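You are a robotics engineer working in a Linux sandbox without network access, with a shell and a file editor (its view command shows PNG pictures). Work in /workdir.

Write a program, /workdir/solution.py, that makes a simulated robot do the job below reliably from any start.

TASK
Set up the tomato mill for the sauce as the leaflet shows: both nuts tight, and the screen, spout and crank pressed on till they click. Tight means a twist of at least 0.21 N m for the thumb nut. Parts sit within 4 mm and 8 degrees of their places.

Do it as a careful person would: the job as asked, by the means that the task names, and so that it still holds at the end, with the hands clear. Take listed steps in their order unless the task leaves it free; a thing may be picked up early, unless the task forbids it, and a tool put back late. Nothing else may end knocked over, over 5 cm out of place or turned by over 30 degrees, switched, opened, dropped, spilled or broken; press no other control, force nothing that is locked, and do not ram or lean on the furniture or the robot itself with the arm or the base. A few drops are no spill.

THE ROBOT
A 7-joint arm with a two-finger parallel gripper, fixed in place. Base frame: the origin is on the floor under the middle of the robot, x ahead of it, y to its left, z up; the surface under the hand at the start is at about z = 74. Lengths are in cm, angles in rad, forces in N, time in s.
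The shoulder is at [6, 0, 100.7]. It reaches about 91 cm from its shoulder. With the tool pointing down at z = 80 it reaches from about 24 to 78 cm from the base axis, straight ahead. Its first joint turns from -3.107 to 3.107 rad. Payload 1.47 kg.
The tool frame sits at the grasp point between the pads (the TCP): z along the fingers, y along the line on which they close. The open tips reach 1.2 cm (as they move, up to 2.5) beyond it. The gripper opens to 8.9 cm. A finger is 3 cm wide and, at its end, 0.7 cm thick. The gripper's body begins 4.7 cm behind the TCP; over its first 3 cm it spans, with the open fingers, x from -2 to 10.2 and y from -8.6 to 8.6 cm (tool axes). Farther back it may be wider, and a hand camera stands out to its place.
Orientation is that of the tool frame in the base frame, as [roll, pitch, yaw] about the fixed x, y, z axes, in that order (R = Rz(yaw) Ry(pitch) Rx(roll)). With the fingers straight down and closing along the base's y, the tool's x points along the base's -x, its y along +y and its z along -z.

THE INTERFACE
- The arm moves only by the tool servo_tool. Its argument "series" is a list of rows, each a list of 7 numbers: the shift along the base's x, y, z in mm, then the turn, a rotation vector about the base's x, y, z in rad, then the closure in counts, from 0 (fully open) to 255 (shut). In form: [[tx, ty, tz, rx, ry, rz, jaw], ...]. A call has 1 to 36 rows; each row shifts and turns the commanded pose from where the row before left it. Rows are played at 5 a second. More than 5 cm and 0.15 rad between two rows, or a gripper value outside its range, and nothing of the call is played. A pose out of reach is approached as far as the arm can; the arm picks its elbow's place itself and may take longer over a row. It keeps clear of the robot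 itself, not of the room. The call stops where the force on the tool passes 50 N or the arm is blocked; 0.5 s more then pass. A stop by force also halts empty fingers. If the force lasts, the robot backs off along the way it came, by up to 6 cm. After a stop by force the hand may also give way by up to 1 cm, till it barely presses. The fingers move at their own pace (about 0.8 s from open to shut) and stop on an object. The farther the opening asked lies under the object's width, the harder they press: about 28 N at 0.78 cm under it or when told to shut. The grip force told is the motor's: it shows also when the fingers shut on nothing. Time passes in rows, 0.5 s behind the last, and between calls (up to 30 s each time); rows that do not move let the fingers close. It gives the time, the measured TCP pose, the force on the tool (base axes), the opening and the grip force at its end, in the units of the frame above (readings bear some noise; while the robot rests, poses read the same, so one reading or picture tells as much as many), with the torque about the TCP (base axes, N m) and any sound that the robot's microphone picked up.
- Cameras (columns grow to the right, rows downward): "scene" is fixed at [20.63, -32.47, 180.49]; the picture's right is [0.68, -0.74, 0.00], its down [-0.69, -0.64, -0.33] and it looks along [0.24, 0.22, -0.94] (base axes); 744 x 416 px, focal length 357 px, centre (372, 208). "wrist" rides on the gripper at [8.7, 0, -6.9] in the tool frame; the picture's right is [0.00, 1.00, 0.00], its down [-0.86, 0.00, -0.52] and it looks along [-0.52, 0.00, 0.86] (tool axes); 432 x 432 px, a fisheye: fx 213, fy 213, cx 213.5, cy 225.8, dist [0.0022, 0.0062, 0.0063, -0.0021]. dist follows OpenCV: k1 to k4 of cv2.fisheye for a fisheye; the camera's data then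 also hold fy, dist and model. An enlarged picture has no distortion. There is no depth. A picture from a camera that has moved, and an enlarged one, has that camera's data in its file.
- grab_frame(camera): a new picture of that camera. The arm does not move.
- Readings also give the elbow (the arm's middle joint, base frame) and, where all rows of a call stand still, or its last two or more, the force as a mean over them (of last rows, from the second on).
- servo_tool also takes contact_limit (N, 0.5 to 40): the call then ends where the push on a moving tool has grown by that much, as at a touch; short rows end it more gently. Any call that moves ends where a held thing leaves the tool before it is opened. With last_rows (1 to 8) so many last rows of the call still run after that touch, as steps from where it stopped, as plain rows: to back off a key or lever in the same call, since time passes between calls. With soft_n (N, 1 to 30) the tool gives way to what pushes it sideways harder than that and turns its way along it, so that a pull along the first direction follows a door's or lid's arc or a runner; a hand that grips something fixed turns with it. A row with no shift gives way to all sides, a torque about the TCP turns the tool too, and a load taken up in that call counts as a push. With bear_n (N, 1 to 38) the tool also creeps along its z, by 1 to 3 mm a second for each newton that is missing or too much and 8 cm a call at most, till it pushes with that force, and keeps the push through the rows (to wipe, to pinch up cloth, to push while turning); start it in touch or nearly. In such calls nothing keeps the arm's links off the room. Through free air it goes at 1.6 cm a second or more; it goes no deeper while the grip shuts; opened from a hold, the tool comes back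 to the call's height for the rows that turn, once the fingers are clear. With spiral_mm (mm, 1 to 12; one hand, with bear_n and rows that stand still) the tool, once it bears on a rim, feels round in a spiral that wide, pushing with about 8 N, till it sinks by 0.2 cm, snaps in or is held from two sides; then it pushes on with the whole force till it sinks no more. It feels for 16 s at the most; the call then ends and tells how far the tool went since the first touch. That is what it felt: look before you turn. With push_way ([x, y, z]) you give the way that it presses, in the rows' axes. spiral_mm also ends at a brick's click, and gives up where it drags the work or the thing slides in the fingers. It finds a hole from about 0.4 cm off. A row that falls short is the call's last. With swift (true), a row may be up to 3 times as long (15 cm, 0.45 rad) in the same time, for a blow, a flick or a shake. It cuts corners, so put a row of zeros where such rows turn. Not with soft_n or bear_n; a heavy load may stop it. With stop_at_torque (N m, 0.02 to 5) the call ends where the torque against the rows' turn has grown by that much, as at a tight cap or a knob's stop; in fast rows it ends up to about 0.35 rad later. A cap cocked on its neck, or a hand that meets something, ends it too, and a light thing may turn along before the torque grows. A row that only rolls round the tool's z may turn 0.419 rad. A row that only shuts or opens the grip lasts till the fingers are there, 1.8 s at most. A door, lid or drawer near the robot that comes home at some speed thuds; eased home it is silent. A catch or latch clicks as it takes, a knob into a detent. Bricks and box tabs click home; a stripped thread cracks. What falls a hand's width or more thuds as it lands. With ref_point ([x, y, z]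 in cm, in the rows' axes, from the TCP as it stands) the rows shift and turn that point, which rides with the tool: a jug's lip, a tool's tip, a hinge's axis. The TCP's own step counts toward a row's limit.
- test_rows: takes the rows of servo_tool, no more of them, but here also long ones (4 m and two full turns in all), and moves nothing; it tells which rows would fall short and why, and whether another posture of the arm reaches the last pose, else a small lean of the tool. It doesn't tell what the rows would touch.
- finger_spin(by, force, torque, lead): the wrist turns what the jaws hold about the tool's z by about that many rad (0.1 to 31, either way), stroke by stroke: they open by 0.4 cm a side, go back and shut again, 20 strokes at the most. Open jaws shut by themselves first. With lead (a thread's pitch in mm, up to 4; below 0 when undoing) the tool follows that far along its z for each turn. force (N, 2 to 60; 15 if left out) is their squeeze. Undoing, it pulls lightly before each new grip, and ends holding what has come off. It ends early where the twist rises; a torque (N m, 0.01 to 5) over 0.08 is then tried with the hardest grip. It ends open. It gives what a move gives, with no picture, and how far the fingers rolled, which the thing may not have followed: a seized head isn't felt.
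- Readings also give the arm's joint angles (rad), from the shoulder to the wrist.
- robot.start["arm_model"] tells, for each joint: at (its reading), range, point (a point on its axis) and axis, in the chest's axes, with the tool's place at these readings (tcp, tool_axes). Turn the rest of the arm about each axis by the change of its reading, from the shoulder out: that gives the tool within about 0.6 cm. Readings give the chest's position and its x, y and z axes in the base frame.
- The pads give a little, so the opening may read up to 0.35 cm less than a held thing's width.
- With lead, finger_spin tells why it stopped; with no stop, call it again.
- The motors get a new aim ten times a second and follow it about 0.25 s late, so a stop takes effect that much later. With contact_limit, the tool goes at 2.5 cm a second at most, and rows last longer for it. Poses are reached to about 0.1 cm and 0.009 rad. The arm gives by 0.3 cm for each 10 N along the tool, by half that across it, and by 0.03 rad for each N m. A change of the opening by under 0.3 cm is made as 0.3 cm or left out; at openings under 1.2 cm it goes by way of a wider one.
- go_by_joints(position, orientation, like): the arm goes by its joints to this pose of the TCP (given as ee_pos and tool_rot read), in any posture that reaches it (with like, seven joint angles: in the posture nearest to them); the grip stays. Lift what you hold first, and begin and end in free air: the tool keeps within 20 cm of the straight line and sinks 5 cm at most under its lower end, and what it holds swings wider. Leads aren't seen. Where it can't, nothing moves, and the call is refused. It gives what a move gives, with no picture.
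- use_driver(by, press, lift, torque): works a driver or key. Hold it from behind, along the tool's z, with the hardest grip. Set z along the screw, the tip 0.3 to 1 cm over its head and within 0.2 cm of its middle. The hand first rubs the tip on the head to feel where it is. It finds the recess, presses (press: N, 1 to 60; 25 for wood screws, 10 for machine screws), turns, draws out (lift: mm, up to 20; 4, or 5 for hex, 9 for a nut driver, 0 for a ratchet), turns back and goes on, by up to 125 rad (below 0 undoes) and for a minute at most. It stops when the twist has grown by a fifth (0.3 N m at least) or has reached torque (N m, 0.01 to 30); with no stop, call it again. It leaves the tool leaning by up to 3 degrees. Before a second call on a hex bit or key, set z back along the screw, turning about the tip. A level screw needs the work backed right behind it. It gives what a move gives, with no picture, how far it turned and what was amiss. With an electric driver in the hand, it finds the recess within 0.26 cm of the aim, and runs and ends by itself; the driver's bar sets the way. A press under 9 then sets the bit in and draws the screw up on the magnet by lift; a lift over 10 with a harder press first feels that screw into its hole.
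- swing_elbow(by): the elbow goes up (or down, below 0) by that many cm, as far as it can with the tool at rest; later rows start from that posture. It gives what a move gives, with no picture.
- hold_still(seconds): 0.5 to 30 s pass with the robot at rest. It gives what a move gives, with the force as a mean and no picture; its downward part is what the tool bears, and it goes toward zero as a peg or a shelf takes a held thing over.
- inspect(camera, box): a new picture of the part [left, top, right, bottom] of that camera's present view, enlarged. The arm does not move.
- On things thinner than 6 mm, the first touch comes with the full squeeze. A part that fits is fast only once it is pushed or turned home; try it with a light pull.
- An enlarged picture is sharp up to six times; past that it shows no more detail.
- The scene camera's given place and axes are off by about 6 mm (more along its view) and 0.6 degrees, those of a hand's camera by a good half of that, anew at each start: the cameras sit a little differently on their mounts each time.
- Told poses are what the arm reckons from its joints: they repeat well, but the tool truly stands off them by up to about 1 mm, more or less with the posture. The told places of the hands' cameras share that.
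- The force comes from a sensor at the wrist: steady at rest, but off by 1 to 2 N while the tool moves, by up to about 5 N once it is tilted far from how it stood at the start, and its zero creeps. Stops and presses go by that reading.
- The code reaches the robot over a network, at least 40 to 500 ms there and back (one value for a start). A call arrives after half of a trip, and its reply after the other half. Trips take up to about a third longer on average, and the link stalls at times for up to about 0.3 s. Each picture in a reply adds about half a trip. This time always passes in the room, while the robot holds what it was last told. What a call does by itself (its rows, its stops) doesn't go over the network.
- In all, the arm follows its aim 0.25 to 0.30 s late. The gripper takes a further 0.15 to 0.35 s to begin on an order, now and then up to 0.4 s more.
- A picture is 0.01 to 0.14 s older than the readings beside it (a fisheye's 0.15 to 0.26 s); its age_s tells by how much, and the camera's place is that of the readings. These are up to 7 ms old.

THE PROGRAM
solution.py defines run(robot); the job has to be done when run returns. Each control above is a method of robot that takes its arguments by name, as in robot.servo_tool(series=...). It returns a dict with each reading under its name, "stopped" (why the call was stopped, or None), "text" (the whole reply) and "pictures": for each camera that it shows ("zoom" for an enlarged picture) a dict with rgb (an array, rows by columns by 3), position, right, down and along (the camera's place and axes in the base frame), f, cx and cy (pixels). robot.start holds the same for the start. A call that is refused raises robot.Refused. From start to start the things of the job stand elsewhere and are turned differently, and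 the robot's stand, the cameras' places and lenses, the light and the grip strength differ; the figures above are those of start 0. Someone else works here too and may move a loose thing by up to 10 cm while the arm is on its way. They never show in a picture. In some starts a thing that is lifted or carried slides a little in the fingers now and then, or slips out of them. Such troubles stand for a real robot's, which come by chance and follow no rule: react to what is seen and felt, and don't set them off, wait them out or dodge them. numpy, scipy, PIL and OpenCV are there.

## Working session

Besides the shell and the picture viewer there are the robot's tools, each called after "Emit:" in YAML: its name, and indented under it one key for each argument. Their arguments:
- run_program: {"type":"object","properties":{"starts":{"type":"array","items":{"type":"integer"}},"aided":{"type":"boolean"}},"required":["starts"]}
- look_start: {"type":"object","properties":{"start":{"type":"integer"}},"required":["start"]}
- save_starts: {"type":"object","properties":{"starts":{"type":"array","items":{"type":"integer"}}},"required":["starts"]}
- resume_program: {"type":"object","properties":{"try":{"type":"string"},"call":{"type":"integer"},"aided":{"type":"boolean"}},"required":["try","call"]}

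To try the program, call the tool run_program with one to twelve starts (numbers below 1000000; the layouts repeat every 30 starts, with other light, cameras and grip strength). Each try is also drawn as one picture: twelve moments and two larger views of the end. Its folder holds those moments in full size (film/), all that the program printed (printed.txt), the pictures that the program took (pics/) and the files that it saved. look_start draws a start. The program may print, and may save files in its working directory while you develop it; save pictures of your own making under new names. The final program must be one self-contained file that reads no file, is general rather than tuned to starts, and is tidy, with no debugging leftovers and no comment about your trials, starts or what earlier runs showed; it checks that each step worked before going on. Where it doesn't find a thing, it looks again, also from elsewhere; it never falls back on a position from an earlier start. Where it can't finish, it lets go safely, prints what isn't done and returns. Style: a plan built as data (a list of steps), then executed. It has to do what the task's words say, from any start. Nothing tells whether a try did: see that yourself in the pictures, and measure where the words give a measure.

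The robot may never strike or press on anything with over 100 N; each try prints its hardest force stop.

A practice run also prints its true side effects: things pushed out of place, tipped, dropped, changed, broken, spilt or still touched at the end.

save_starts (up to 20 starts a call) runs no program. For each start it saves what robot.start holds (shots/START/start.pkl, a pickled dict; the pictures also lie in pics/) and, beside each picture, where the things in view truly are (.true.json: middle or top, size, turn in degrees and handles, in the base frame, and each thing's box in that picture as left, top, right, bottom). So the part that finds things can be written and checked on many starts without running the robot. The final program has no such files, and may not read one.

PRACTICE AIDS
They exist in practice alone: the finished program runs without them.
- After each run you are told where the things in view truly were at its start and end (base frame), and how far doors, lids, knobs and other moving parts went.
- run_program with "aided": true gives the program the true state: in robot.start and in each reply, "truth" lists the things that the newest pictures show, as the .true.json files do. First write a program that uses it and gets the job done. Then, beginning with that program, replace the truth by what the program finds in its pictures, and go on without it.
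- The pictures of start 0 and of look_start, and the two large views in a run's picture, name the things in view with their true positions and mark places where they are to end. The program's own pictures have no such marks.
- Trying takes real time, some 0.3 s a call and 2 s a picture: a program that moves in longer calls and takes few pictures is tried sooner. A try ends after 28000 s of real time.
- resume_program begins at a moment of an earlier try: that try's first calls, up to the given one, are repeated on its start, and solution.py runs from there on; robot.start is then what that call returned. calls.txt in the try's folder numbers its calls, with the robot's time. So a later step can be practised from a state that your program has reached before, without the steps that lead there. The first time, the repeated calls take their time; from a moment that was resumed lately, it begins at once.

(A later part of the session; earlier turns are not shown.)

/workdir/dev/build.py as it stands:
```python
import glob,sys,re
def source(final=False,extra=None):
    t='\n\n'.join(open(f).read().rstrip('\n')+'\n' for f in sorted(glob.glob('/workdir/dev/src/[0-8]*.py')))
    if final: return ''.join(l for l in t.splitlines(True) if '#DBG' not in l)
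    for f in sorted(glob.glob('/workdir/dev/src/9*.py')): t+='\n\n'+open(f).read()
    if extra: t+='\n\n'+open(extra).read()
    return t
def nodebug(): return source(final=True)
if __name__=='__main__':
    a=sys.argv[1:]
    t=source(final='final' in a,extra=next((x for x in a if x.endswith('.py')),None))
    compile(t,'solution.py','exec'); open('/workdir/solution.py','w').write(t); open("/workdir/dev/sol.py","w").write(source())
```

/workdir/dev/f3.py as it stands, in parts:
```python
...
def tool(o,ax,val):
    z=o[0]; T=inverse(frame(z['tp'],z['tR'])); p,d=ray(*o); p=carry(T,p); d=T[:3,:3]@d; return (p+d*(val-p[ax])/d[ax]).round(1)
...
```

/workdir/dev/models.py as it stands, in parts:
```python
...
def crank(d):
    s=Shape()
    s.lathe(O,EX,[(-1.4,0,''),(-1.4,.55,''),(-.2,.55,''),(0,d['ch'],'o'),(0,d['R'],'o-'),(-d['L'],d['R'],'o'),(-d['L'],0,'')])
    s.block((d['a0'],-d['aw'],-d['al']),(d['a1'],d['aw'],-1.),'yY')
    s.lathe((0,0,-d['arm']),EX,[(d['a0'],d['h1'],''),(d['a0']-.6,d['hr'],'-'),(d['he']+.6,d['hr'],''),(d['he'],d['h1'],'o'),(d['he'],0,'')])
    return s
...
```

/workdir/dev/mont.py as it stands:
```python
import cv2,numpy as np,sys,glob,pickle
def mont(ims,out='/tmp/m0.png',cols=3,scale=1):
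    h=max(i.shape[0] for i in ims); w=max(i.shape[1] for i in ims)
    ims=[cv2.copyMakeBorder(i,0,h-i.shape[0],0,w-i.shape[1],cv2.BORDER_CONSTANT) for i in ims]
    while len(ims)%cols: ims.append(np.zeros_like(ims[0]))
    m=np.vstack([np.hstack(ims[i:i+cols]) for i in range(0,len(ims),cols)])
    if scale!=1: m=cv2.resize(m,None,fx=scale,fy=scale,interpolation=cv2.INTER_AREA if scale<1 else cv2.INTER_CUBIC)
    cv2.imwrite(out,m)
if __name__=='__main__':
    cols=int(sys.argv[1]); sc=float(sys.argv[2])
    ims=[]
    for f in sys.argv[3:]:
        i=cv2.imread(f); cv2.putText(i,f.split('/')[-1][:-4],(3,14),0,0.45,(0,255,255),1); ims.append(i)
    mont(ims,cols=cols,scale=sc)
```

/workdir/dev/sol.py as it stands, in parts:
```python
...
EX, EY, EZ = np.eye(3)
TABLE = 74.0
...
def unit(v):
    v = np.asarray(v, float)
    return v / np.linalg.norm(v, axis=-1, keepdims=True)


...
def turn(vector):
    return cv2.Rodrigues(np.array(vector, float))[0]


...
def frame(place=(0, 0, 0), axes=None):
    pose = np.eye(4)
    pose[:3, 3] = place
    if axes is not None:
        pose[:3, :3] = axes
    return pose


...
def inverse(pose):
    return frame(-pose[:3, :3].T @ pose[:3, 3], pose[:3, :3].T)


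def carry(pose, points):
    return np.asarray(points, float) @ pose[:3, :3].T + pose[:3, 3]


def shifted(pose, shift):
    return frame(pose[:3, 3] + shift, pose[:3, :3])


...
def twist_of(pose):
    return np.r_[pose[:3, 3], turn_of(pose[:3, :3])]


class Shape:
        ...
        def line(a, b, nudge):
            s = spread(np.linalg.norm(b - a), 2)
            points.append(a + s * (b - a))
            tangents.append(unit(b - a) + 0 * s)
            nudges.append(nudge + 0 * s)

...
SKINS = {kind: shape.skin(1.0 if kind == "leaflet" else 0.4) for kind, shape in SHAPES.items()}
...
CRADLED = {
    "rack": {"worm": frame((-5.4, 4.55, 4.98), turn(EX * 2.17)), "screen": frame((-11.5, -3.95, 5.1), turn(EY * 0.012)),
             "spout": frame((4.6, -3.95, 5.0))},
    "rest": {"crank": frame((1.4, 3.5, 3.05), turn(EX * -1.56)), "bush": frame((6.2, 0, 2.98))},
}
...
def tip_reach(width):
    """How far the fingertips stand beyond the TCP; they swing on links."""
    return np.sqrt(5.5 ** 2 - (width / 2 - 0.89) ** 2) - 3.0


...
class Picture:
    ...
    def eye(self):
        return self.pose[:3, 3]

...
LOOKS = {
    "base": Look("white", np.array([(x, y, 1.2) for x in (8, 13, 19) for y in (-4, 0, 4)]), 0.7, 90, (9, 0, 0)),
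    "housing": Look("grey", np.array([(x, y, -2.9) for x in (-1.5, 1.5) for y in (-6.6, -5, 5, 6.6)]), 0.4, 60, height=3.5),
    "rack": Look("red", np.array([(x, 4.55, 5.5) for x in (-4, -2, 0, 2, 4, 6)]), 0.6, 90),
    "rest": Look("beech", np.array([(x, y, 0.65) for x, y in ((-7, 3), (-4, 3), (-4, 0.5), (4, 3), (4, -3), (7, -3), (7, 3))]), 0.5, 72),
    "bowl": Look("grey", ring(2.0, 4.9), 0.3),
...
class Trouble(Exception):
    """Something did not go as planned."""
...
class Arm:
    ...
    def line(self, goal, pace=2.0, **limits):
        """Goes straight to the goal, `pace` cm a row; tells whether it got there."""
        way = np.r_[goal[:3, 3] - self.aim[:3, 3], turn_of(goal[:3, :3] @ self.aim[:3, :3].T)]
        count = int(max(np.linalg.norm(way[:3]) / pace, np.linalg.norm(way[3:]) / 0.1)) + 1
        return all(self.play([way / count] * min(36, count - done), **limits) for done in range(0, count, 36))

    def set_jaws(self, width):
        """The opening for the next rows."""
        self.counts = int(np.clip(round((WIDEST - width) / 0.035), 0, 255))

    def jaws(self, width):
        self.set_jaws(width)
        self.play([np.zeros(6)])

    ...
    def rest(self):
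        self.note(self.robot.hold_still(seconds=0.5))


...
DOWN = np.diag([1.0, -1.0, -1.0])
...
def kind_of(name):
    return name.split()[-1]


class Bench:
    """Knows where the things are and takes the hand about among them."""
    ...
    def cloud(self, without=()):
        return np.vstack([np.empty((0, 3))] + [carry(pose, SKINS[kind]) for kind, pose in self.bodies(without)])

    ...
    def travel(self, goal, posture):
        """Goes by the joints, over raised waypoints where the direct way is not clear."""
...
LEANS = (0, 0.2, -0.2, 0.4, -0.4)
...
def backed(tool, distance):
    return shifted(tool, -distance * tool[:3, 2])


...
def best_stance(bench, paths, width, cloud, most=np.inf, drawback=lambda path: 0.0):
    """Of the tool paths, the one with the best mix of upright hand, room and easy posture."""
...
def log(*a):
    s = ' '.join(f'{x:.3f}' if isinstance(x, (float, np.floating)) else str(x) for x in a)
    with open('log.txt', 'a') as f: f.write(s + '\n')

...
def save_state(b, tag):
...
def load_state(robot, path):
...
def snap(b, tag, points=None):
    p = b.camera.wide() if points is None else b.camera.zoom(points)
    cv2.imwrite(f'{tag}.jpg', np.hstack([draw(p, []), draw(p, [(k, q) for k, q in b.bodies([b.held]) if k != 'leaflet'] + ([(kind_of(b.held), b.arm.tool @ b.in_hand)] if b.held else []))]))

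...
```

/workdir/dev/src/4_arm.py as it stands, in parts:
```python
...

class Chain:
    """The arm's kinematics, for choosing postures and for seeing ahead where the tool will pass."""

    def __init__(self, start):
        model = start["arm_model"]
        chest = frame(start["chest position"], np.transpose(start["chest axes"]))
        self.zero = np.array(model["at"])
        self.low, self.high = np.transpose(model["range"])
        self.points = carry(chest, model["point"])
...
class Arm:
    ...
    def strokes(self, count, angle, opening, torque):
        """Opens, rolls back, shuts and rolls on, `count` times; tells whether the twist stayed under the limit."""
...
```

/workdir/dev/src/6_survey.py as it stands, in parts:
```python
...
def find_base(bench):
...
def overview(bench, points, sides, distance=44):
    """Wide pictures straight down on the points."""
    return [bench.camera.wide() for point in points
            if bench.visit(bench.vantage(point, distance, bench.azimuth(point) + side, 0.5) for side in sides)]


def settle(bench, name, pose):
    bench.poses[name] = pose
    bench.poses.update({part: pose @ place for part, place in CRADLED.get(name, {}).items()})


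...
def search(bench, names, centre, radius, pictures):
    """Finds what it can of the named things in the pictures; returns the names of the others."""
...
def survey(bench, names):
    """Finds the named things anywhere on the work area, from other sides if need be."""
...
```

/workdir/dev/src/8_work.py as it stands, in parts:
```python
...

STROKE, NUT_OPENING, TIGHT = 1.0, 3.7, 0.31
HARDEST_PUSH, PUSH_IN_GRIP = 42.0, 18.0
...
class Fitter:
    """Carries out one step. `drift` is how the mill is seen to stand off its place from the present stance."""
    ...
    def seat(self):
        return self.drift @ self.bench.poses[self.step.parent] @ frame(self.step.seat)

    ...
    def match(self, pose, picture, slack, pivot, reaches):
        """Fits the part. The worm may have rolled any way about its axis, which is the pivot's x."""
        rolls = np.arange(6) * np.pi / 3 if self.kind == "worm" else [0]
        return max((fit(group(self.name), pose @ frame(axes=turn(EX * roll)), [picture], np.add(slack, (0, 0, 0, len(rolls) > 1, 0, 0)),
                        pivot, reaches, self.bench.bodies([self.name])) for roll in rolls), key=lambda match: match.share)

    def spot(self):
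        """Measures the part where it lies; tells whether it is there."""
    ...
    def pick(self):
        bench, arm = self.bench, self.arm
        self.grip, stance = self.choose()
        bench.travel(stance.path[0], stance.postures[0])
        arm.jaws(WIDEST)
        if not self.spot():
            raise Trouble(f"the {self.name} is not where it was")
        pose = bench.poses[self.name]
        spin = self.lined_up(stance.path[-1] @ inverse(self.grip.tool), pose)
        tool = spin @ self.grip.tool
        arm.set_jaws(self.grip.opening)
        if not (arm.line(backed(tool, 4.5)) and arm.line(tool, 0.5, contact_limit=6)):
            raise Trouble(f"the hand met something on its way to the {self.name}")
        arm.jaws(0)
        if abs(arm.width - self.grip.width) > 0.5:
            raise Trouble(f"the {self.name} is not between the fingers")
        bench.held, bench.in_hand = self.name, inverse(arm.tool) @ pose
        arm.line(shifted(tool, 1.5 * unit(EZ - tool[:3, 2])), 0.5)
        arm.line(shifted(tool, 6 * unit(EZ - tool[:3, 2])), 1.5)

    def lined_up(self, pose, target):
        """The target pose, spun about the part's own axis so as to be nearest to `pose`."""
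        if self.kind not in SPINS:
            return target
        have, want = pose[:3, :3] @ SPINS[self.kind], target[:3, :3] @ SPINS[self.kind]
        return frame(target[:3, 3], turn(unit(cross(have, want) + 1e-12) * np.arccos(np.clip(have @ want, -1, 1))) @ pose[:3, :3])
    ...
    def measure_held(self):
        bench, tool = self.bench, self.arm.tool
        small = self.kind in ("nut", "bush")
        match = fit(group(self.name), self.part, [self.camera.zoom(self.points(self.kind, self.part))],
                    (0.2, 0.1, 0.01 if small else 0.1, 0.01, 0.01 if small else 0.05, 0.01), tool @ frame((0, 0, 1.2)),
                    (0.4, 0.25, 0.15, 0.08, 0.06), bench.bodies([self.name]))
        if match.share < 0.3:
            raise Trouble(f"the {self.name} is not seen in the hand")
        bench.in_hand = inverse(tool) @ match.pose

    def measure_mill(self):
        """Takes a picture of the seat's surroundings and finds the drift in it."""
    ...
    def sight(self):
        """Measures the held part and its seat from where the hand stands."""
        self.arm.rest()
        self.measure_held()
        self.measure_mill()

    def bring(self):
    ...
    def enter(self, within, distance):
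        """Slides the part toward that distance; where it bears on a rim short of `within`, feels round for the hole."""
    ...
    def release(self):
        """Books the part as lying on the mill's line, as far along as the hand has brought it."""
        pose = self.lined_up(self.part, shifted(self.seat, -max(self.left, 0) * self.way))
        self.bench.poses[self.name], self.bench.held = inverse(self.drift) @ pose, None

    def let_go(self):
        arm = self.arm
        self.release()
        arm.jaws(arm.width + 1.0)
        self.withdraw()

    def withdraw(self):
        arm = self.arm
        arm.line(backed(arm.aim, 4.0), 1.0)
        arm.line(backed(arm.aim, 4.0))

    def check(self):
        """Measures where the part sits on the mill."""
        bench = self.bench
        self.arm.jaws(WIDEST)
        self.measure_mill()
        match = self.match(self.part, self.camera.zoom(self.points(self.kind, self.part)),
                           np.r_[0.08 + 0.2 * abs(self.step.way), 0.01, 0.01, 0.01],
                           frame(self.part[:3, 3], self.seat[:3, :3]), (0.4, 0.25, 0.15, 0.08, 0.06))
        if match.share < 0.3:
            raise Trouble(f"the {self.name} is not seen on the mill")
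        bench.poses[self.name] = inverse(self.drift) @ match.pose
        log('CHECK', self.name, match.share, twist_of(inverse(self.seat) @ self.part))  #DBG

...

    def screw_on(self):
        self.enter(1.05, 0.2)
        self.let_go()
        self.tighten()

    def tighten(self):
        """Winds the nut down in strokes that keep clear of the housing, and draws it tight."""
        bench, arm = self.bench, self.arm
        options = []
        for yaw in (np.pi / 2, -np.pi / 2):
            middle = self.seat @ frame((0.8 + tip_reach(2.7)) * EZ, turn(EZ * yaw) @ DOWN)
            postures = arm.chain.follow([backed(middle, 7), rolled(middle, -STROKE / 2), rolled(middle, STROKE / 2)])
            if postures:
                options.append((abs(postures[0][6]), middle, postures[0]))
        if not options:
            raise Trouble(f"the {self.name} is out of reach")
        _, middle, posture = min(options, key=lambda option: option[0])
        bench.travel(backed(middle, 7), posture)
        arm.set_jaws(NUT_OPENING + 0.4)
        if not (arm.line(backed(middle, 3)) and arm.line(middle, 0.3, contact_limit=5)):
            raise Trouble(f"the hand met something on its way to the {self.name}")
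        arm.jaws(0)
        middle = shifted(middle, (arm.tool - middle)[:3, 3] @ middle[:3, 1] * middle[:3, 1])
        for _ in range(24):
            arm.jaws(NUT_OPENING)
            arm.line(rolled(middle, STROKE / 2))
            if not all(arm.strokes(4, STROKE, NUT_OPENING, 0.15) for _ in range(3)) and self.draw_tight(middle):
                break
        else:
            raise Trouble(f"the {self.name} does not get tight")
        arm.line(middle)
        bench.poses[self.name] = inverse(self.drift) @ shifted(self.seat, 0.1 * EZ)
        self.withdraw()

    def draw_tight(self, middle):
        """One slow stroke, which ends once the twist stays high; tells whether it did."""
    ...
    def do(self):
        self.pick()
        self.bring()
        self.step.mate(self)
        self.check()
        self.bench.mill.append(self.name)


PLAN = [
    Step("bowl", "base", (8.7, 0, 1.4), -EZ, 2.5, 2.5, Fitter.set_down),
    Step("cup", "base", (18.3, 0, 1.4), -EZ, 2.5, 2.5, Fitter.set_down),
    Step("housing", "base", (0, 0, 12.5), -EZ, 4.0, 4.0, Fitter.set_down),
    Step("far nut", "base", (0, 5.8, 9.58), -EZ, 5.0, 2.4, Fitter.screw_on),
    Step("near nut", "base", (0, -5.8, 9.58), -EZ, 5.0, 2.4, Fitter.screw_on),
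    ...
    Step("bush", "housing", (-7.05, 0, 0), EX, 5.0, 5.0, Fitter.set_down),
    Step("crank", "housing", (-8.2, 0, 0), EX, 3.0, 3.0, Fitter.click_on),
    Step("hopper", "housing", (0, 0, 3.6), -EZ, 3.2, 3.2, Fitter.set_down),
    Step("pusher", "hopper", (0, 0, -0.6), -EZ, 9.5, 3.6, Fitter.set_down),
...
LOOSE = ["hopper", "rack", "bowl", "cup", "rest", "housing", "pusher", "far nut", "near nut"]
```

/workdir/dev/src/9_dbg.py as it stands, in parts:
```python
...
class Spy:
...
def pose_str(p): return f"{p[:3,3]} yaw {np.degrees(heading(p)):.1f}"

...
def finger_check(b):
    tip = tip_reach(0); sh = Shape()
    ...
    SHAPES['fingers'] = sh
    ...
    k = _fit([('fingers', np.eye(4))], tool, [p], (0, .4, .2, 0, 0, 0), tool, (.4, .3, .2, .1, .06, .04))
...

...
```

```bash
cd /workdir/dev
python3 - <<'E'
s=open('src/8_work.py').read()
s=s.replace('''    def screw_on(self):''','''    def pinch_on(self):
        """For the crank. The worm would give way to a plain push, so one fingertip bears on the bush and brakes
        the shaft, while the other closes on the hub."""
        self.enter(0.8, 0.1)
        self.let_go()
        if not self.clicked:
            self.pinch(16.0)
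        if not self.clicked:
            raise Trouble(f"the {self.name} did not click")

    def pinch(self, brake):
        bench, arm = self.bench, self.arm
        bush = carry(inverse(self.seat) @ self.drift, bench.poses["bush"][:3, 3])
        toe, slant = np.array([bush[0] - 0.25, 0, 0]), turn(EY * -0.25)
        home = (toe[0] + 2.0) / slant[0, 0]

        def pose(width, roll, side):
            axes = turn(EX * roll) @ slant @ DOWN @ turn(EZ * side)
            return self.seat @ frame(toe + turn(EX * roll) @ (1.1 * EZ - width / 2 * slant[:, 0]) - tip_reach(width) * axes[:, 2], axes)

        widths = home + max(self.left, 0) + np.arange(0.7, -0.8, -0.32)
        options = {(roll, side): [backed(pose(widths[0], roll, side), distance) for distance in (6, 0.8)]
                   for roll, side in product(LEANS, (np.pi / 2, -np.pi / 2))}
        stance = best_stance(bench, options.values(), widths[0], bench.cloud())
        if stance is None:
            raise Trouble(f"the {self.name} is out of reach")
        choice = next(key for key, path in options.items() if path is stance.path)
        arm.jaws(widths[0])
        bench.travel(stance.path[0], stance.postures[0])
        arm.rest()
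        idle, down = arm.force, self.seat[:3, :3] @ turn(EX * choice[0]) @ -EZ
        if not arm.line(stance.path[1], 0.5, contact_limit=5):
            raise Trouble(f"the hand met something on its way to the {self.name}")
        arm.line(pose(widths[0], *choice), 0.3, contact_limit=5)
        for _ in range(8):
            missing = brake - (idle - arm.force) @ down
            if missing < 2:
                break
            arm.line(shifted(arm.aim, min(missing / 50, 0.3) * down))
        load = (arm.aim - pose(widths[0], *choice))[:3, 3] + 0.3 * self.way
        for width in widths[1:]:
            arm.set_jaws(width)
            arm.line(shifted(pose(width, *choice), load))
            arm.rest()
            log('x', width - home, arm.width - home, (arm.force - idle) @ self.seat[:3, :3], carry(inverse(self.seat), carry(arm.tool, [(0, s * arm.width / 2, tip_reach(arm.width)) for s in (-1, 1)])).round(2).tolist(), self.clicked)  #DBG
            if self.clicked:
                break
        arm.line(shifted(arm.aim, -0.3 * self.way))
        arm.line(shifted(pose(width, *choice), -0.3 * down - 0.3 * self.way))
        self.withdraw()
        bench.poses[self.name] = inverse(self.drift) @ self.seat

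    def screw_on(self):''')
s=s.replace('(-8.2, 0, 0), EX, 3.0, 3.0, Fitter.click_on','(-8.2, 0, 0), EX, 3.0, 3.0, Fitter.pinch_on')
open('src/8_work.py','w').write(s)
E
cat > x2.py <<'E'
def run(robot):
    b = load_state(robot, '/workdir/runs/024_start0/state_9b.pkl'); arm = b.arm
    f = Fitter(b, PLAN[9]); f.idle = arm.force
    f.drift = frame((0.06, -0.04, -0.01))
    f.step.mate(f); f.check(); b.mill.append(f.name); save_state(b, 10)
    snap(b, 'a', carry(b.poses['housing'], [(-12, 0, 0), (-3, 0, 0)]))
    for i in range(10, 12):
        log('== step', PLAN[i].part)
        f = Fitter(b, PLAN[i]); f.pick(); save_state(b, f'{i}a'); f.bring()
        snap(b, f'sight{i}'); save_state(b, f'{i}b')
        f.step.mate(f); f.check(); b.mill.append(f.name); save_state(b, i + 1)
E
python3 build.py x2.py
```

```text
(no output)
```

Emit:
resume_program:
  try: "024_start0"
  call: 467

```text
start 0: the program ran to its end; ended at 1143 s after 83 calls; force stops 0; side effects: none; picture: runs/029_start0/film.png
truly, at the start (base frame, cm): mill housing middle [62.0, 32.5, 78.3], turned -45.0 degrees; mill worm middle [70.4, -31.2, 79.0], turned -20.0 degrees; spacer bush middle [38.6, 28.5, 77.0], turned -49.0 degrees; hopper middle [48.6, -42.0, 77.7], turned -75.0 degrees; tomato pusher middle [45.5, -8.2, 79.4], turned -68.0 degrees; pulp bowl middle [35.5, 4.4, 76.5], turned 66.0 degrees; skin cup middle [46.3, 21.4, 76.5], turned -98.0 degrees; thumb nut middle [43.5, -16.5, 75.0], turned -101.0 degrees; thumb nut middle [39.3, 17.8, 75.0], turned 63.0 degrees; cone screen middle [60.8, -29.2, 79.1], turned 81.0 degrees; skin spout middle [64.4, -40.6, 79.0], turned 96.0 degrees; mill crank middle [31.8, 33.7, 77.1], turned 53.0 degrees; crank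 rest middle [33.7, 32.2, 75.2], turned -37.0 degrees
truly, at the end (base frame, cm): mill housing middle [52.7, 6.0, 87.4], turned 37.0 degrees; hopper middle [53.0, 5.0, 94.0], turned -30.0 degrees; tomato pusher middle [53.0, 5.0, 95.1], turned -53.0 degrees; pulp bowl middle [55.3, -3.5, 77.9], turned 51.0 degrees; skin cup middle [57.8, -12.9, 77.9], turned -173.0 degrees; thumb nut middle [58.5, 6.4, 84.7], turned -78.0 degrees; thumb nut middle [47.3, 3.3, 84.7], turned -131.0 degrees; cone screen middle [55.3, -3.8, 86.6], turned 19.0 degrees; skin spout middle [57.2, -10.6, 86.6], turned -165.0 degrees; mill crank middle [49.8, 16.6, 83.1], turned -100.0 degrees; leaflet middle [84.8, 6.1, 87.3], turned -75.0 degrees
```

```bash
cd /workdir/runs/029_start0; /workdir/dev/lg log.txt | grep -v -E "hold_|go_by" | cut -c1-170 | sed -E 's/ T \[[^]]*\]//'; python3 /workdir/dev/mont.py 2 1 a.jpg sight10.jpg sight11.jpg $(ls fits/*.jpg | tail -1)
```

```text
 #468 servo t1022 [0.76 -2.82 0.] CL5 [49.21 14.23 83.61] F [-0.5 0. -0.5] w 0.72 
 #469 servo t1024 [49.21 14.23 83.6] F [-0.3 -0.3 0.1] w 1.72 
 #470 servo t1025 [-3.07 -0.84 2.42] [46.16 13.42 86.05] F [-0.3 -0.4 0.1] w 1.72 
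 #471 servo t1027 [-3.07 -0.84 2.42] [43.11 12.5 88.39] F [-0.2 -0.5 0.1] w 1.72 
 #472 servo t1028 [43.11 12.52 88.41] F [-0.2 -0.4 0.1] w 3.92 
 #477 servo t1038 [0.35 -1.24 -5.04] CL5 [50.42 14.42 90.15] F [-0.4 -0.8 0.3] w 3.92 
 #478 servo t1039 [0.05 -0.19 -0.78] CL5 [50.48 14.24 89.43] F [-0.4 -0.5 0.1] w 3.92 
 #479 servo t1040 [0. 0. -0.3] [50.51 14.3 89.26] F [-0.5 -0.8 3.2] w 3.92 
 #480 servo t1041 [0. 0. -0.26] [50.57 14.36 89.23] F [-1.7 -1. 6.8] w 3.96 
 #481 servo t1042 [0. 0. -0.19] [50.58 14.38 89.21] F [-3. -1.1 10.2] w 3.96 
 #482 servo t1043 [0. 0. -0.12] [50.58 14.4 89.19] F [-3.8 -1.4 12.] w 4.00 
 #483 servo t1044 [0. 0. -0.09] [50.59 14.41 89.19] F [-4. -1.2 12.1] w 4.00 
 #484 servo t1045 [0. 0. -0.09] [50.6 14.42 89.19] F [-4.9 -1.6 14.] w 4.00 
 #485 servo t1046 [0. 0. -0.05] [50.6 14.4 89.18] F [-4.5 -1.7 15.4] w 4.04 
 #486 servo t1048 [0.12 -0.43 0.07] [50.71 13.96 89.22] F [-5.9 -1.9 15.] w 3.84 
x 0.506 0.788 [-0.04 -5.53 14.62] [[-2.42, 0.19, -0.12], [1.29, 0.15, 0.87]] False
 #488 servo t1051 [0.04 -0.14 0.06] [50.72 13.87 89.28] F [-5.4 -1. 15.7] w 3.52 heard: snap
x 0.186 0.468 [-0.88 -5.2 15.22] [[-2.17, 0.16, -0.03], [1.23, 0.14, 0.87]] True
 #490 servo t1053 [-0.08 0.29 -0.] [50.68 14.08 89.29] F [-5. -1.6 14.5] w 3.44 
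 #491 servo t1054 [-0.08 0.29 1.4] [50.52 14.3 89.81] F [-0.3 -0.6 0.] w 3.32 
 #492 servo t1056 [-0.27 0.95 3.88] [50.22 15.26 93.81] F [-0.4 -0.5 0.3] w 3.32 
 #493 servo t1057 [-0.27 0.95 3.88] [49.94 16.23 97.66] F [-0.3 -0.6 0.3] w 3.32 
 #494 servo t1059 [49.96 16.2 97.64] F [-0.1 -0.5 0.4] w 8.88 
 fit1 bowl+cup+housing+nut+nut+worm+screen+spout+bush share 0.82 [-0.13 0.04 0.09] yaw 0.0 moved [-0.06 0.03 0.03] [0.04 0.09 0.01] 0.3s
 fit2 crank share 0.56 [50.82 12.85 86.59] yaw -74.9 moved [-0.04 0.01 0.04] [0.01 0.4 0.07] 0.1s
CHECK crank 0.563 [-0.04 0.01 0.04 0. 0.01 0.]
== state 10 at call 496
== step hopper
 #501 servo t1067 [44.62 -46.01 89.21] F [-0.8 -0.4 0.4] w 8.88 
 fit3 hopper share 0.87 [48.57 -41.95 73.94] yaw 0.0 moved [-0.1 -0. 0.] [0. 0. -0.] 0.1s
 #503 servo t1070 [-0.1 -0. -2.5] [44.54 -45.94 86.68] F [-0.7 -0.3 0.3] w 2.44 
 #504 servo t1072 [0. 0. -4.5] CL6 [44.49 -45.96 82.17] F [-0.5 -0.4 0.4] w 2.40 
 #505 servo t1074 [44.5 -45.99 82.22] F [-0.6 -0.6 0.4] w 0.52 
 #506 servo t1076 [0. 0. 1.5] [44.55 -46.01 83.66] F [-0.5 -0.2 -0.8] w 0.52 
 #507 servo t1077 [0. 0. 4.5] [44.53 -45.98 88.22] F [-0.5 -0.3 -0.6] w 0.52 
== state 10a at call 507
 fit4 hopper share 0.85 [52.97 4.85 93.29] yaw 45.0 moved [0.02 0.07 0.01] [0.12 0.13 0.02] 0.1s
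 fit5 bowl+cup+housing+nut+nut+worm+screen+spout+bush+crank share 0.79 [-0.08 0.16 0.01] yaw -0.0 moved [0.01 0.02 -0.04] [0.07 0.06 -0.02] 0.3s
 #513 servo t1084 [0. 0.09 -0.04] [52.88 -0.7 101.57] F [-0.7 -0.5 -0.6] w 0.52 
== state 10b at call 514
 #515 servo t1089 [0.01 0.01 -3.6] CL5 [52.94 -0.8 98.48] F [-0.7 -0.4 0.8] w 0.52 stopped in row 19: TOUCH
 #516 servo t1090 [52.86 -0.72 98.47] F [-0.5 -0.3 0.3] w 1.59 
 #517 servo t1092 [-0.02 -0. 4.] [52.87 -0.78 102.52] F [-0.4 -0.3 0.1] w 1.59 
 #518 servo t1094 [-0.02 -0. 4.] [52.82 -0.72 106.53] F [-0.4 -0.3 0.3] w 1.59 
 #519 servo t1096 [52.83 -0.73 106.52] F [-0.4 -0.6 0.2] w 8.84 
 fit6 bowl+cup+housing+nut+nut+worm+screen+spout+bush+crank share 0.81 [-0.09 0.22 0.01] yaw -0.1 moved [-0.02 0. 0.01] [0.02 -0.01 -0.03] 0.3s
 fit7 hopper share 0.86 [52.94 4.95 90.27] yaw 45.0 moved [-0.03 0.02 0.05] [-0.01 0.04 0.] 0.1s
CHECK hopper 0.861 [-0.03 0.02 0.17 0. 0. 2.09]
== state 11 at call 521
== step pusher
 #524 servo t1102 [45.55 -8.15 91.43] F [-0.5 -0.4 0.3] w 8.84 
 fit8 pusher share 0.52 [45.47 -8.19 73.98] yaw 0.0 moved [-0.11 -0.02 -0.] 0.1s
 #526 servo t1104 [-0.11 -0.02 -2.5] [45.47 -8.21 88.92] F [-0.5 -0.4 0.4] w 4.36 
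 #527 servo t1107 [0. 0. -4.5] CL6 [45.49 -8.21 84.47] F [-0.5 -0.7 0.4] w 4.36 
 #528 servo t1109 [45.48 -8.21 84.47] F [-0.6 -0.5 0.5] w 2.52 
 #529 servo t1110 [0. 0. 1.5] [45.44 -8.2 85.95] F [-0.6 -0.4 -0.1] w 2.52 
 #530 servo t1112 [0. 0. 4.5] [45.48 -8.16 90.42] F [-0.4 -0.5 -0.3] w 2.52 
== state 11a at call 530
 fit9 pusher share 0.59 [52.95 4.85 99.14] yaw 14.9 moved [0. 0.1 0.05] [0.37 -0.11 -0.] 0.1s
 fit10 bowl+cup+housing+nut+nut+worm+screen+spout+bush+crank+hopper share 0.84 [-0.06 0.01 -0.01] yaw 0.0 moved [-0.01 -0. -0.04] [0.02 0.03 0.02] 0.3s
 #537 servo t1122 [-0. 0.1 0.01] [52.94 5.04 109.75] F [-0.5 -0.4 0.] w 2.52 
 #538 servo t1125 [0.01 0.01 -5.9] CL6 [52.92 5. 103.82] F [-0.4 -0.5 -0.2] w 2.52 
 fit11 pusher share 0.65 [52.91 4.93 93.3] yaw 14.9 moved [-0.01 0.01 0.01] [0.06 0.08 0.] 0.1s
 fit12 bowl+cup+housing+nut+nut+worm+screen+spout+bush+crank+hopper share 0.85 [-0.1 -0.01 0.] yaw 0.1 moved [-0. 0. -0.01] [0. 0.02 0.04] 0.3s
 #542 servo t1128 [0.01 0.01 0.] [52.93 5. 103.85] F [-0.5 -0.6 0.] w 2.52 
== state 11b at call 543
 #544 servo t1134 [0.01 0.01 -4.05] CL5 [52.99 5. 100.16] F [-0.3 -0.4 0.6] w 2.52 stopped in row 21: TOUCH
 #545 servo t1135 [52.93 5.02 100.16] F [-0.5 -0.6 0.5] w 3.60 
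 #546 servo t1138 [-0.01 0.03 4.] [52.88 5. 104.03] F [-0.5 -0.6 0.4] w 3.60 
 #547 servo t1139 [-0.01 0.03 4.] [52.91 5.07 108.09] F [-0.5 -0.7 0.4] w 3.60 
 #548 servo t1142 [52.92 5.07 108.08] F [-0.4 -0.5 0.5] w 8.84 
 fit13 bowl+cup+housing+nut+nut+worm+screen+spout+bush+crank+hopper share 0.87 [-0.05 0.02 -0.03] yaw 0.1 moved [0.01 0. -0.01] [0.02 -0.03 0.] 0.3s
 fit14 pusher share 0.47 [52.94 4.98 89.64] yaw 14.9 moved [0.02 0.04 -0.] [0.1 0.04 -0.] 0.1s
CHECK pusher 0.475 [0.02 0.04 -0. 0. 0. -0.53]
== state 12 at call 550
```

View /tmp/m0.png

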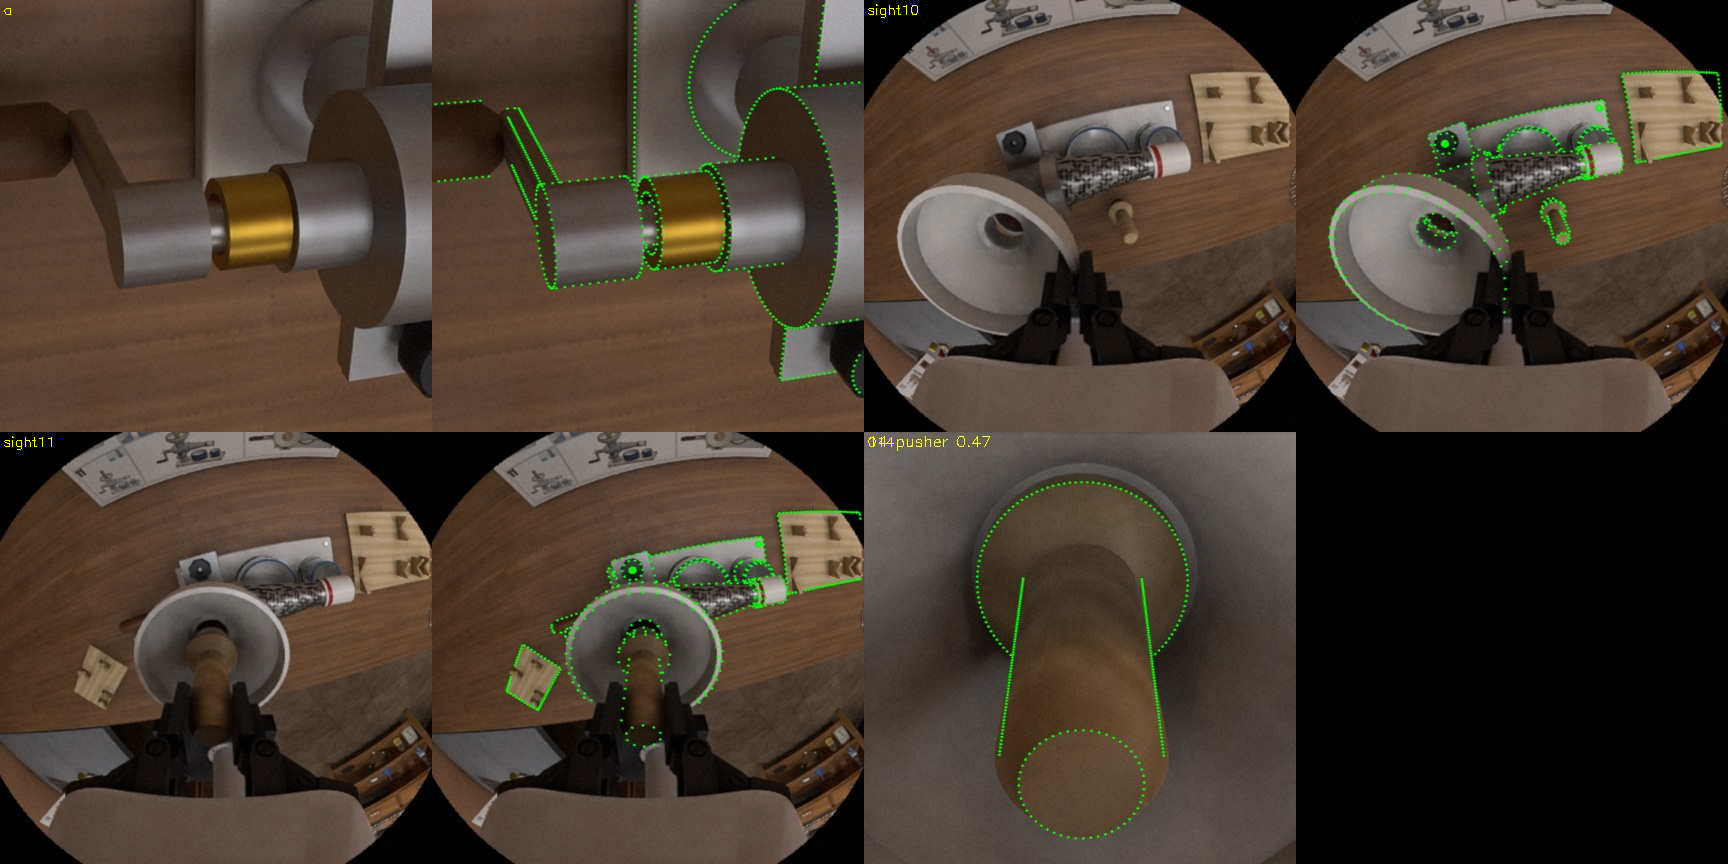

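```bash
cd /workdir
sed -i 's/Step("hopper", "housing", (0, 0, 3.6)/Step("hopper", "housing", (0, 0, 3.8)/' dev/src/8_work.py
dev/lg runs/019_start13/log.txt | sed -n '/== step near/,/state 5/p' | sed -n '14,62p' | cut -c1-150; grep -oE "#[0-9]+ [a-z_]+ t[0-9]+ r[0-9]+" runs/019_start13/log.txt | sed -n '1p;50p;100p;200p;300p;$p'
```

```text
 fit37 nut share 0.88 [54.45 10.49 88.62] yaw -179.8 moved [-0.05 0.08 0.] [0.09 0.4 -0.02] 0.1s
 fit38 base+bowl+cup+housing+nut share 0.75 [0.04 -0.24 0.07] yaw 0.1 moved [0.03 0.11 0.03] [-0.17 0.01 0.11] 0.2s
 #215 servo t548 [0.03 0.03 0.02] [54.29 10.26 92.02] F [-0.5 -0.8 0.] T [0.13 -0.07 0.02] w 2.80 
 #216 servo t550 [-0. -0.01 -2.6] CL6 [54.32 10.29 89.4] F [-0.7 -0.7 0.] T [0.1 -0.1 0.03] w 2.80 
 #217 hold_ t552 [54.33 10.28 89.43] F [-0.8 -0.7 -0.1] T [0.11 -0.11 0.03] w 2.80 
 fit39 nut share 0.85 [54.49 10.51 86.04] yaw -179.8 moved [-0.01 0.01 0.] [0.06 0.11 -0.01] 0.1s
 fit40 base+bowl+cup+housing+nut share 0.75 [-0.02 -0.32 0.12] yaw 0.1 moved [-0.01 -0.01 0.01] [-0.07 0.03 -0.05] 0.4s
 #220 servo t554 [-0.01 -0.02 0.] [54.32 10.28 89.42] F [-0.8 -0.8 0.] T [0.12 -0.11 0.03] w 2.80 
 #221 servo t557 [-0. -0.01 -2.21] CL5 [54.29 10.3 87.7] F [-0.7 -0.7 0.6] T [0.13 -0.05 0.03] w 2.80 stopped in row 11: TOUCH
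 #222 servo t558 [54.29 10.3 87.7] F [-0.6 -0.6 0.2] T [0.1 -0.05 0.03] w 2.80 
 #223 servo t559 [54.28 10.29 87.7] F [-0.6 -0.6 0.3] T [0.09 -0.08 0.02] w 3.81 
 #224 servo t561 [-0.7 -0.41 3.92] [53.58 9.79 91.64] F [-1. -0.8 -0.1] T [0.09 -0.14 0.01] w 3.81 
 #225 servo t562 [-0.7 -0.41 3.92] [52.82 9.46 95.57] F [-0.9 -0.7 0.3] T [0.11 -0.11 0.02] w 3.81 
 #226 go_by t564 [52.81 9.42 100.42] F [-0.8 -0.8 0.2] T [0.11 -0.11 0.03] w 3.81 [0.21 -0.14 -0.04 2.14 0.08 0.95 2.74] 
 #227 go_by t568 [54.46 10.52 100.38] F [-0.9 -0.7 0.2] T [0.1 -0.12 0.01] w 3.81 [0.26 0.07 -0.04 1.85 0. 1.23 -0.05] 
 #228 go_by t569 [54.49 10.57 93.88] F [-0.7 -0.6 0.3] T [0.1 -0.1 0.02] w 3.81 [0.25 0.12 -0.04 1.98 0. 1.05 -0.04] 
 #229 servo t571 [-0. -0.02 -4.] [54.49 10.5 89.93] F [-0.6 -0.4 0.2] T [0.06 -0.07 0.] w 4.08 
 #230 servo t574 [-0. -0.01 -3.] CL5 [54.51 10.51 86.92] F [-0.7 -0.7 0.1] T [0.11 -0.09 0.01] w 4.08 
 #231 servo t575 [54.51 10.42 86.89] F [0.6 -2.7 0.2] T [0.01 -0.07 -0.01] w 2.59 
 #232 servo t577 [54.51 10.56 86.88] F [-0.7 -0.7 -0.1] T [0.1 -0.09 0.] w 3.68 
 #233 servo t579 [0.03 -0.1 0.] [54.4 10.5 86.91] F [-1.9 1.8 0.] T [-0.02 -0.16 0.09] w 3.68 
 #234 servo t581 TQ [54.43 10.37 86.93] F [-0.1 -0.4 0.1] T [0.03 -0.07 -0.01] w 2.75 stopped in row 5: TWIST
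 #235 servo t583 [54.43 10.37 86.93] F [-0.5 -0.6 0.1] T [0.09 -0.06 0.] w 3.71 
 #236 servo t584 [0.07 0.05 -0.03] [54.43 10.37 86.93] F [-3.4 -2. 2.1] T [0.19 -0.24 -0.03] w 3.71 
 #237 servo t585 [54.42 10.37 86.94] F [-4. -2.5 1.2] T [0.19 -0.3 -0.06] w 2.75 
 #238 servo t586 [54.43 10.37 86.94] F [-2.9 -2. 0.9] T [0.09 -0.1 0.03] w 2.75 
 #239 servo t588 [54.43 10.37 86.94] F [-3.3 -1.9 0.9] T [0.1 -0.15 0.04] w 2.75 
 #240 servo t589 [54.43 10.37 86.94] F [-3.4 -1.5 1.] T [0.02 -0.16 0.03] w 2.75 
 #241 servo t590 [54.43 10.38 86.94] F [-4.3 -2. 2.9] T [0.04 -0.11 0.03] w 2.75 
 #242 servo t591 [54.43 10.38 86.94] F [-3.5 -2.2 0.9] T [0.07 -0.14 0.03] w 2.75 
 #243 servo t592 [54.43 10.38 86.93] F [-3.3 -2.3 0.6] T [0.04 -0.1 0.03] w 2.75 
 #244 servo t593 [54.47 10.44 86.94] F [-0.6 -0.5 0.] T [0.07 -0.08 0.] w 3.71 
 #245 servo t594 [54.47 10.45 86.95] F [-0.7 -0.7 0.2] T [0.1 -0.09 0.] w 3.71 
 #246 servo t597 [54.44 10.55 86.85] F [-2. 1.6 0.2] T [0.01 -0.17 0.1] w 3.71 
 #247 servo t610 TQ [54.44 10.37 86.91] F [-0.7 -1.4 0.3] T [0.08 -0.08 0.] w 2.69 stopped in row 32: TWIST
 #248 servo t611 [54.44 10.37 86.91] F [-1. -0.9 0.3] T [0.12 -0.1 0.] w 3.76 
 #249 servo t612 [0.06 0.05 -0.01] [54.43 10.33 86.92] F [-4.3 -2.8 1.7] T [0.25 -0.28 -0.05] w 3.76 
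 #250 servo t614 [54.44 10.36 86.92] F [-2.9 -1.7 1.] T [0.08 0. -0.07] w 2.69 
 #251 servo t615 [54.45 10.37 86.92] F [-3.5 -2.8 0.9] T [0.15 -0.09 0.04] w 2.69 
 #252 servo t616 [54.45 10.37 86.92] F [-3.6 -2.8 0.9] T [0.11 -0.1 0.04] w 2.69 
 #253 servo t617 [54.44 10.37 86.91] F [-4.2 -3. 1.4] T [0.16 -0.14 0.04] w 2.69 
 #254 servo t618 [54.45 10.37 86.91] F [-3.9 -2.4 0.8] T [0.12 -0.13 0.03] w 2.69 
 #255 servo t619 [54.45 10.37 86.91] F [-3.8 -2.2 1.] T [0.13 -0.1 0.03] w 2.69 
 #256 servo t620 [54.45 10.37 86.91] F [-3.7 -2.6 0.8] T [0.3 0.01 0.03] w 2.69 
 #257 servo t622 [54.53 10.44 86.91] F [-0.8 -0.8 0.4] T [0.11 -0.09 0.01] w 3.76 
 #258 servo t623 [54.52 10.44 86.92] F [-1. -0.7 0.3] T [0.1 -0.12 0.] w 3.76 
 #259 servo t625 [54.48 10.6 86.9] F [-2.9 1.7 0.3] T [0.04 -0.2 0.12] w 3.76 
 #260 servo t638 TQ [54.4 10.37 86.89] F [-1.3 -1.8 0.] T [0.13 -0.11 -0.02] w 2.59 stopped in row 32: TWIST
 #261 servo t640 [54.4 10.37 86.89] F [-0.9 -1. 0.] T [0.15 -0.11 0.01] w 3.68 
#2 go_by t13 r19
#74 servo t197 r247
#136 servo t298 r345
#250 servo t614 r698
#350 servo t813 r991
#452 servo t1007 r1317
```

```bash
cd /workdir/dev; python3 - <<'E'
s=open('src/8_work.py').read()
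s=s.replace("STROKE, NUT_OPENING, TIGHT = 1.0, 3.7, 0.31","STROKE, NUT_OPENING, TIGHT = 0.92, 3.55, 0.31")
s=s.replace('''        self.bench.poses[self.name], self.bench.held = inverse(self.drift) @ pose, None
''','''        self.bench.poses[self.name], self.bench.held = inverse(self.drift) @ pose, None
        self.drift = np.eye(4)
''')
s=s.replace('''        arm.jaws(0)
        middle = shifted(middle, (arm.tool - middle)[:3, 3] @ middle[:3, 1] * middle[:3, 1])
        for _ in range(24):
            arm.jaws(NUT_OPENING)
''','''        arm.jaws(0)
        for _ in range(30):
            if arm.width < NUT_OPENING - 0.4:
                middle = shifted(middle, 0.6 * (arm.tool - middle)[:3, 3] @ arm.tool[:3, 1] * arm.tool[:3, 1])
            arm.jaws(NUT_OPENING)
''')
s=s.replace('''            if not all(arm.strokes(4, STROKE, NUT_OPENING, 0.15) for _ in range(3)) and self.draw_tight(middle):
                break
''','''            if not all(arm.strokes(4, STROKE, NUT_OPENING, 0.15) for _ in range(3)) and self.draw_tight(middle):
                break
''')
s=s.replace('''            raise Trouble(f"the {self.name} does not get tight")
        arm.line(middle)''','''            raise Trouble(f"the {self.name} does not get tight")
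        arm.jaws(NUT_OPENING)
        arm.line(middle)''')
s=s.replace('''                break
        arm.jaws(NUT_OPENING)
        return tight''','''                break
        log('TWIST', np.round(twists[-5:], 2), tight)  #DBG
        return tight''')
s=s.replace('''        if not self.spot():
            raise Trouble(f"the {self.name} is not where it was")
''','''        if not self.spot():
            raise Missing(f"the {self.name} is not where it was")
''')
s=s.replace('''        arm.line(shifted(tool, 6 * unit(EZ - tool[:3, 2])), 1.5)
''','''        arm.line(shifted(tool, 6 * unit(EZ - tool[:3, 2])), 1.5)
        self.feel()

    def feel(self):
        if self.arm.width < 0.5 * self.grip.width:
            raise Trouble(f"the {self.name} has slipped out of the fingers")
''')
s=s.replace('''        self.arm.rest()
        self.measure_held()
''','''        self.arm.rest()
        self.feel()
        self.measure_held()
''')
s=s.replace('''        bench.in_hand = inverse(tool) @ match.pose
''','''        bench.in_hand = inverse(tool) @ match.pose
        truth_log(bench, self.name, self.part)  #DBG
''')
s=s.replace('''twist_of(inverse(self.seat) @ self.part))  #DBG''','''twist_of(inverse(self.seat) @ self.part)); truth_log(bench, self.name, self.part)  #DBG''')
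s+='''

def carry_out(bench, step):
    for _ in range(4):
        try:
            return Fitter(bench, step).do()
        except Missing as trouble:
            print(f"{trouble}; looking for it")
            log('TROUBLE', trouble); snap(bench, f'trouble{bench.arm.robot.n}'); save_state(bench, f't{bench.arm.robot.n}')  #DBG
            look_again(bench, step.part)
    raise Trouble(f"the {step.part} could not be fitted")
'''
open('src/8_work.py','w').write(s)
s=open('src/4_arm.py').read()
s=s.replace('''class Chain:''','''class Missing(Trouble):
    """A thing is not where it was thought to be."""


class Chain:''')
open('src/4_arm.py','w').write(s)
s=open('src/6_survey.py').read()
s+='''

def look_again(bench, name):
    """Finds a thing that has been moved, first round its last place."""
    name = next((holder for holder, parts in CRADLED.items() if name in parts), name)
    place = carry(bench.poses.pop(name), LOOKS[kind_of(name)].middle) * (1, 1, 0) + TABLE * EZ
    for part in CRADLED.get(name, {}):
        if part not in bench.mill:
            del bench.poses[part]
    if search(bench, [name], place, 14, overview(bench, [place], (0, 0.8, -0.8), 36)):
        survey(bench, [name])
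'''
s=s.replace('''    bench.poses.update({part: pose @ place for part, place in CRADLED.get(name, {}).items()})''','''    bench.poses.update({part: pose @ place for part, place in CRADLED.get(name, {}).items() if part not in bench.mill})''')
open('src/6_survey.py','w').write(s)
s=open('src/9_dbg.py').read()
s+='''
MIDS = {k: (v.min(0) + v.max(0)) / 2 for k, v in SKINS.items()}
def truth_log(b, name, pose):
    k = kind_of(name); c = carry(pose, MIDS[k])
    ts = [t for t in (b.arm.robot.truth or []) if k in t['name'] and 'rest' not in t['name']]
    if ts:
        t = min(ts, key=lambda t: np.linalg.norm(c - t['centre']))
        log('TRUTH', name, 'err', c - t['centre'], 'tilt', t['tilt'], 'c', t['centre'])
'''
open('src/9_dbg.py','w').write(s)
E
cat > x1.py <<'E'
def run(robot):
    robot = Spy(robot); b = Bench(robot)
    try:
        find_base(b); finger_check(b)
        survey(b, LOOSE)
        for k, p in b.poses.items(): log('POSE', k, pose_str(p))
        save_state(b, 0)
        for i, step in enumerate(PLAN):
            log('== step', step.part)
            carry_out(b, step)
            save_state(b, i + 1)
        log('ALL DONE')
    except Trouble as t:
        log('TROUBLE', t); print(t); b.arm.rest(); snap(b, 'trouble'); save_state(b, 't')
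E
python3 build.py x1.py
```

```text
(no output)
```

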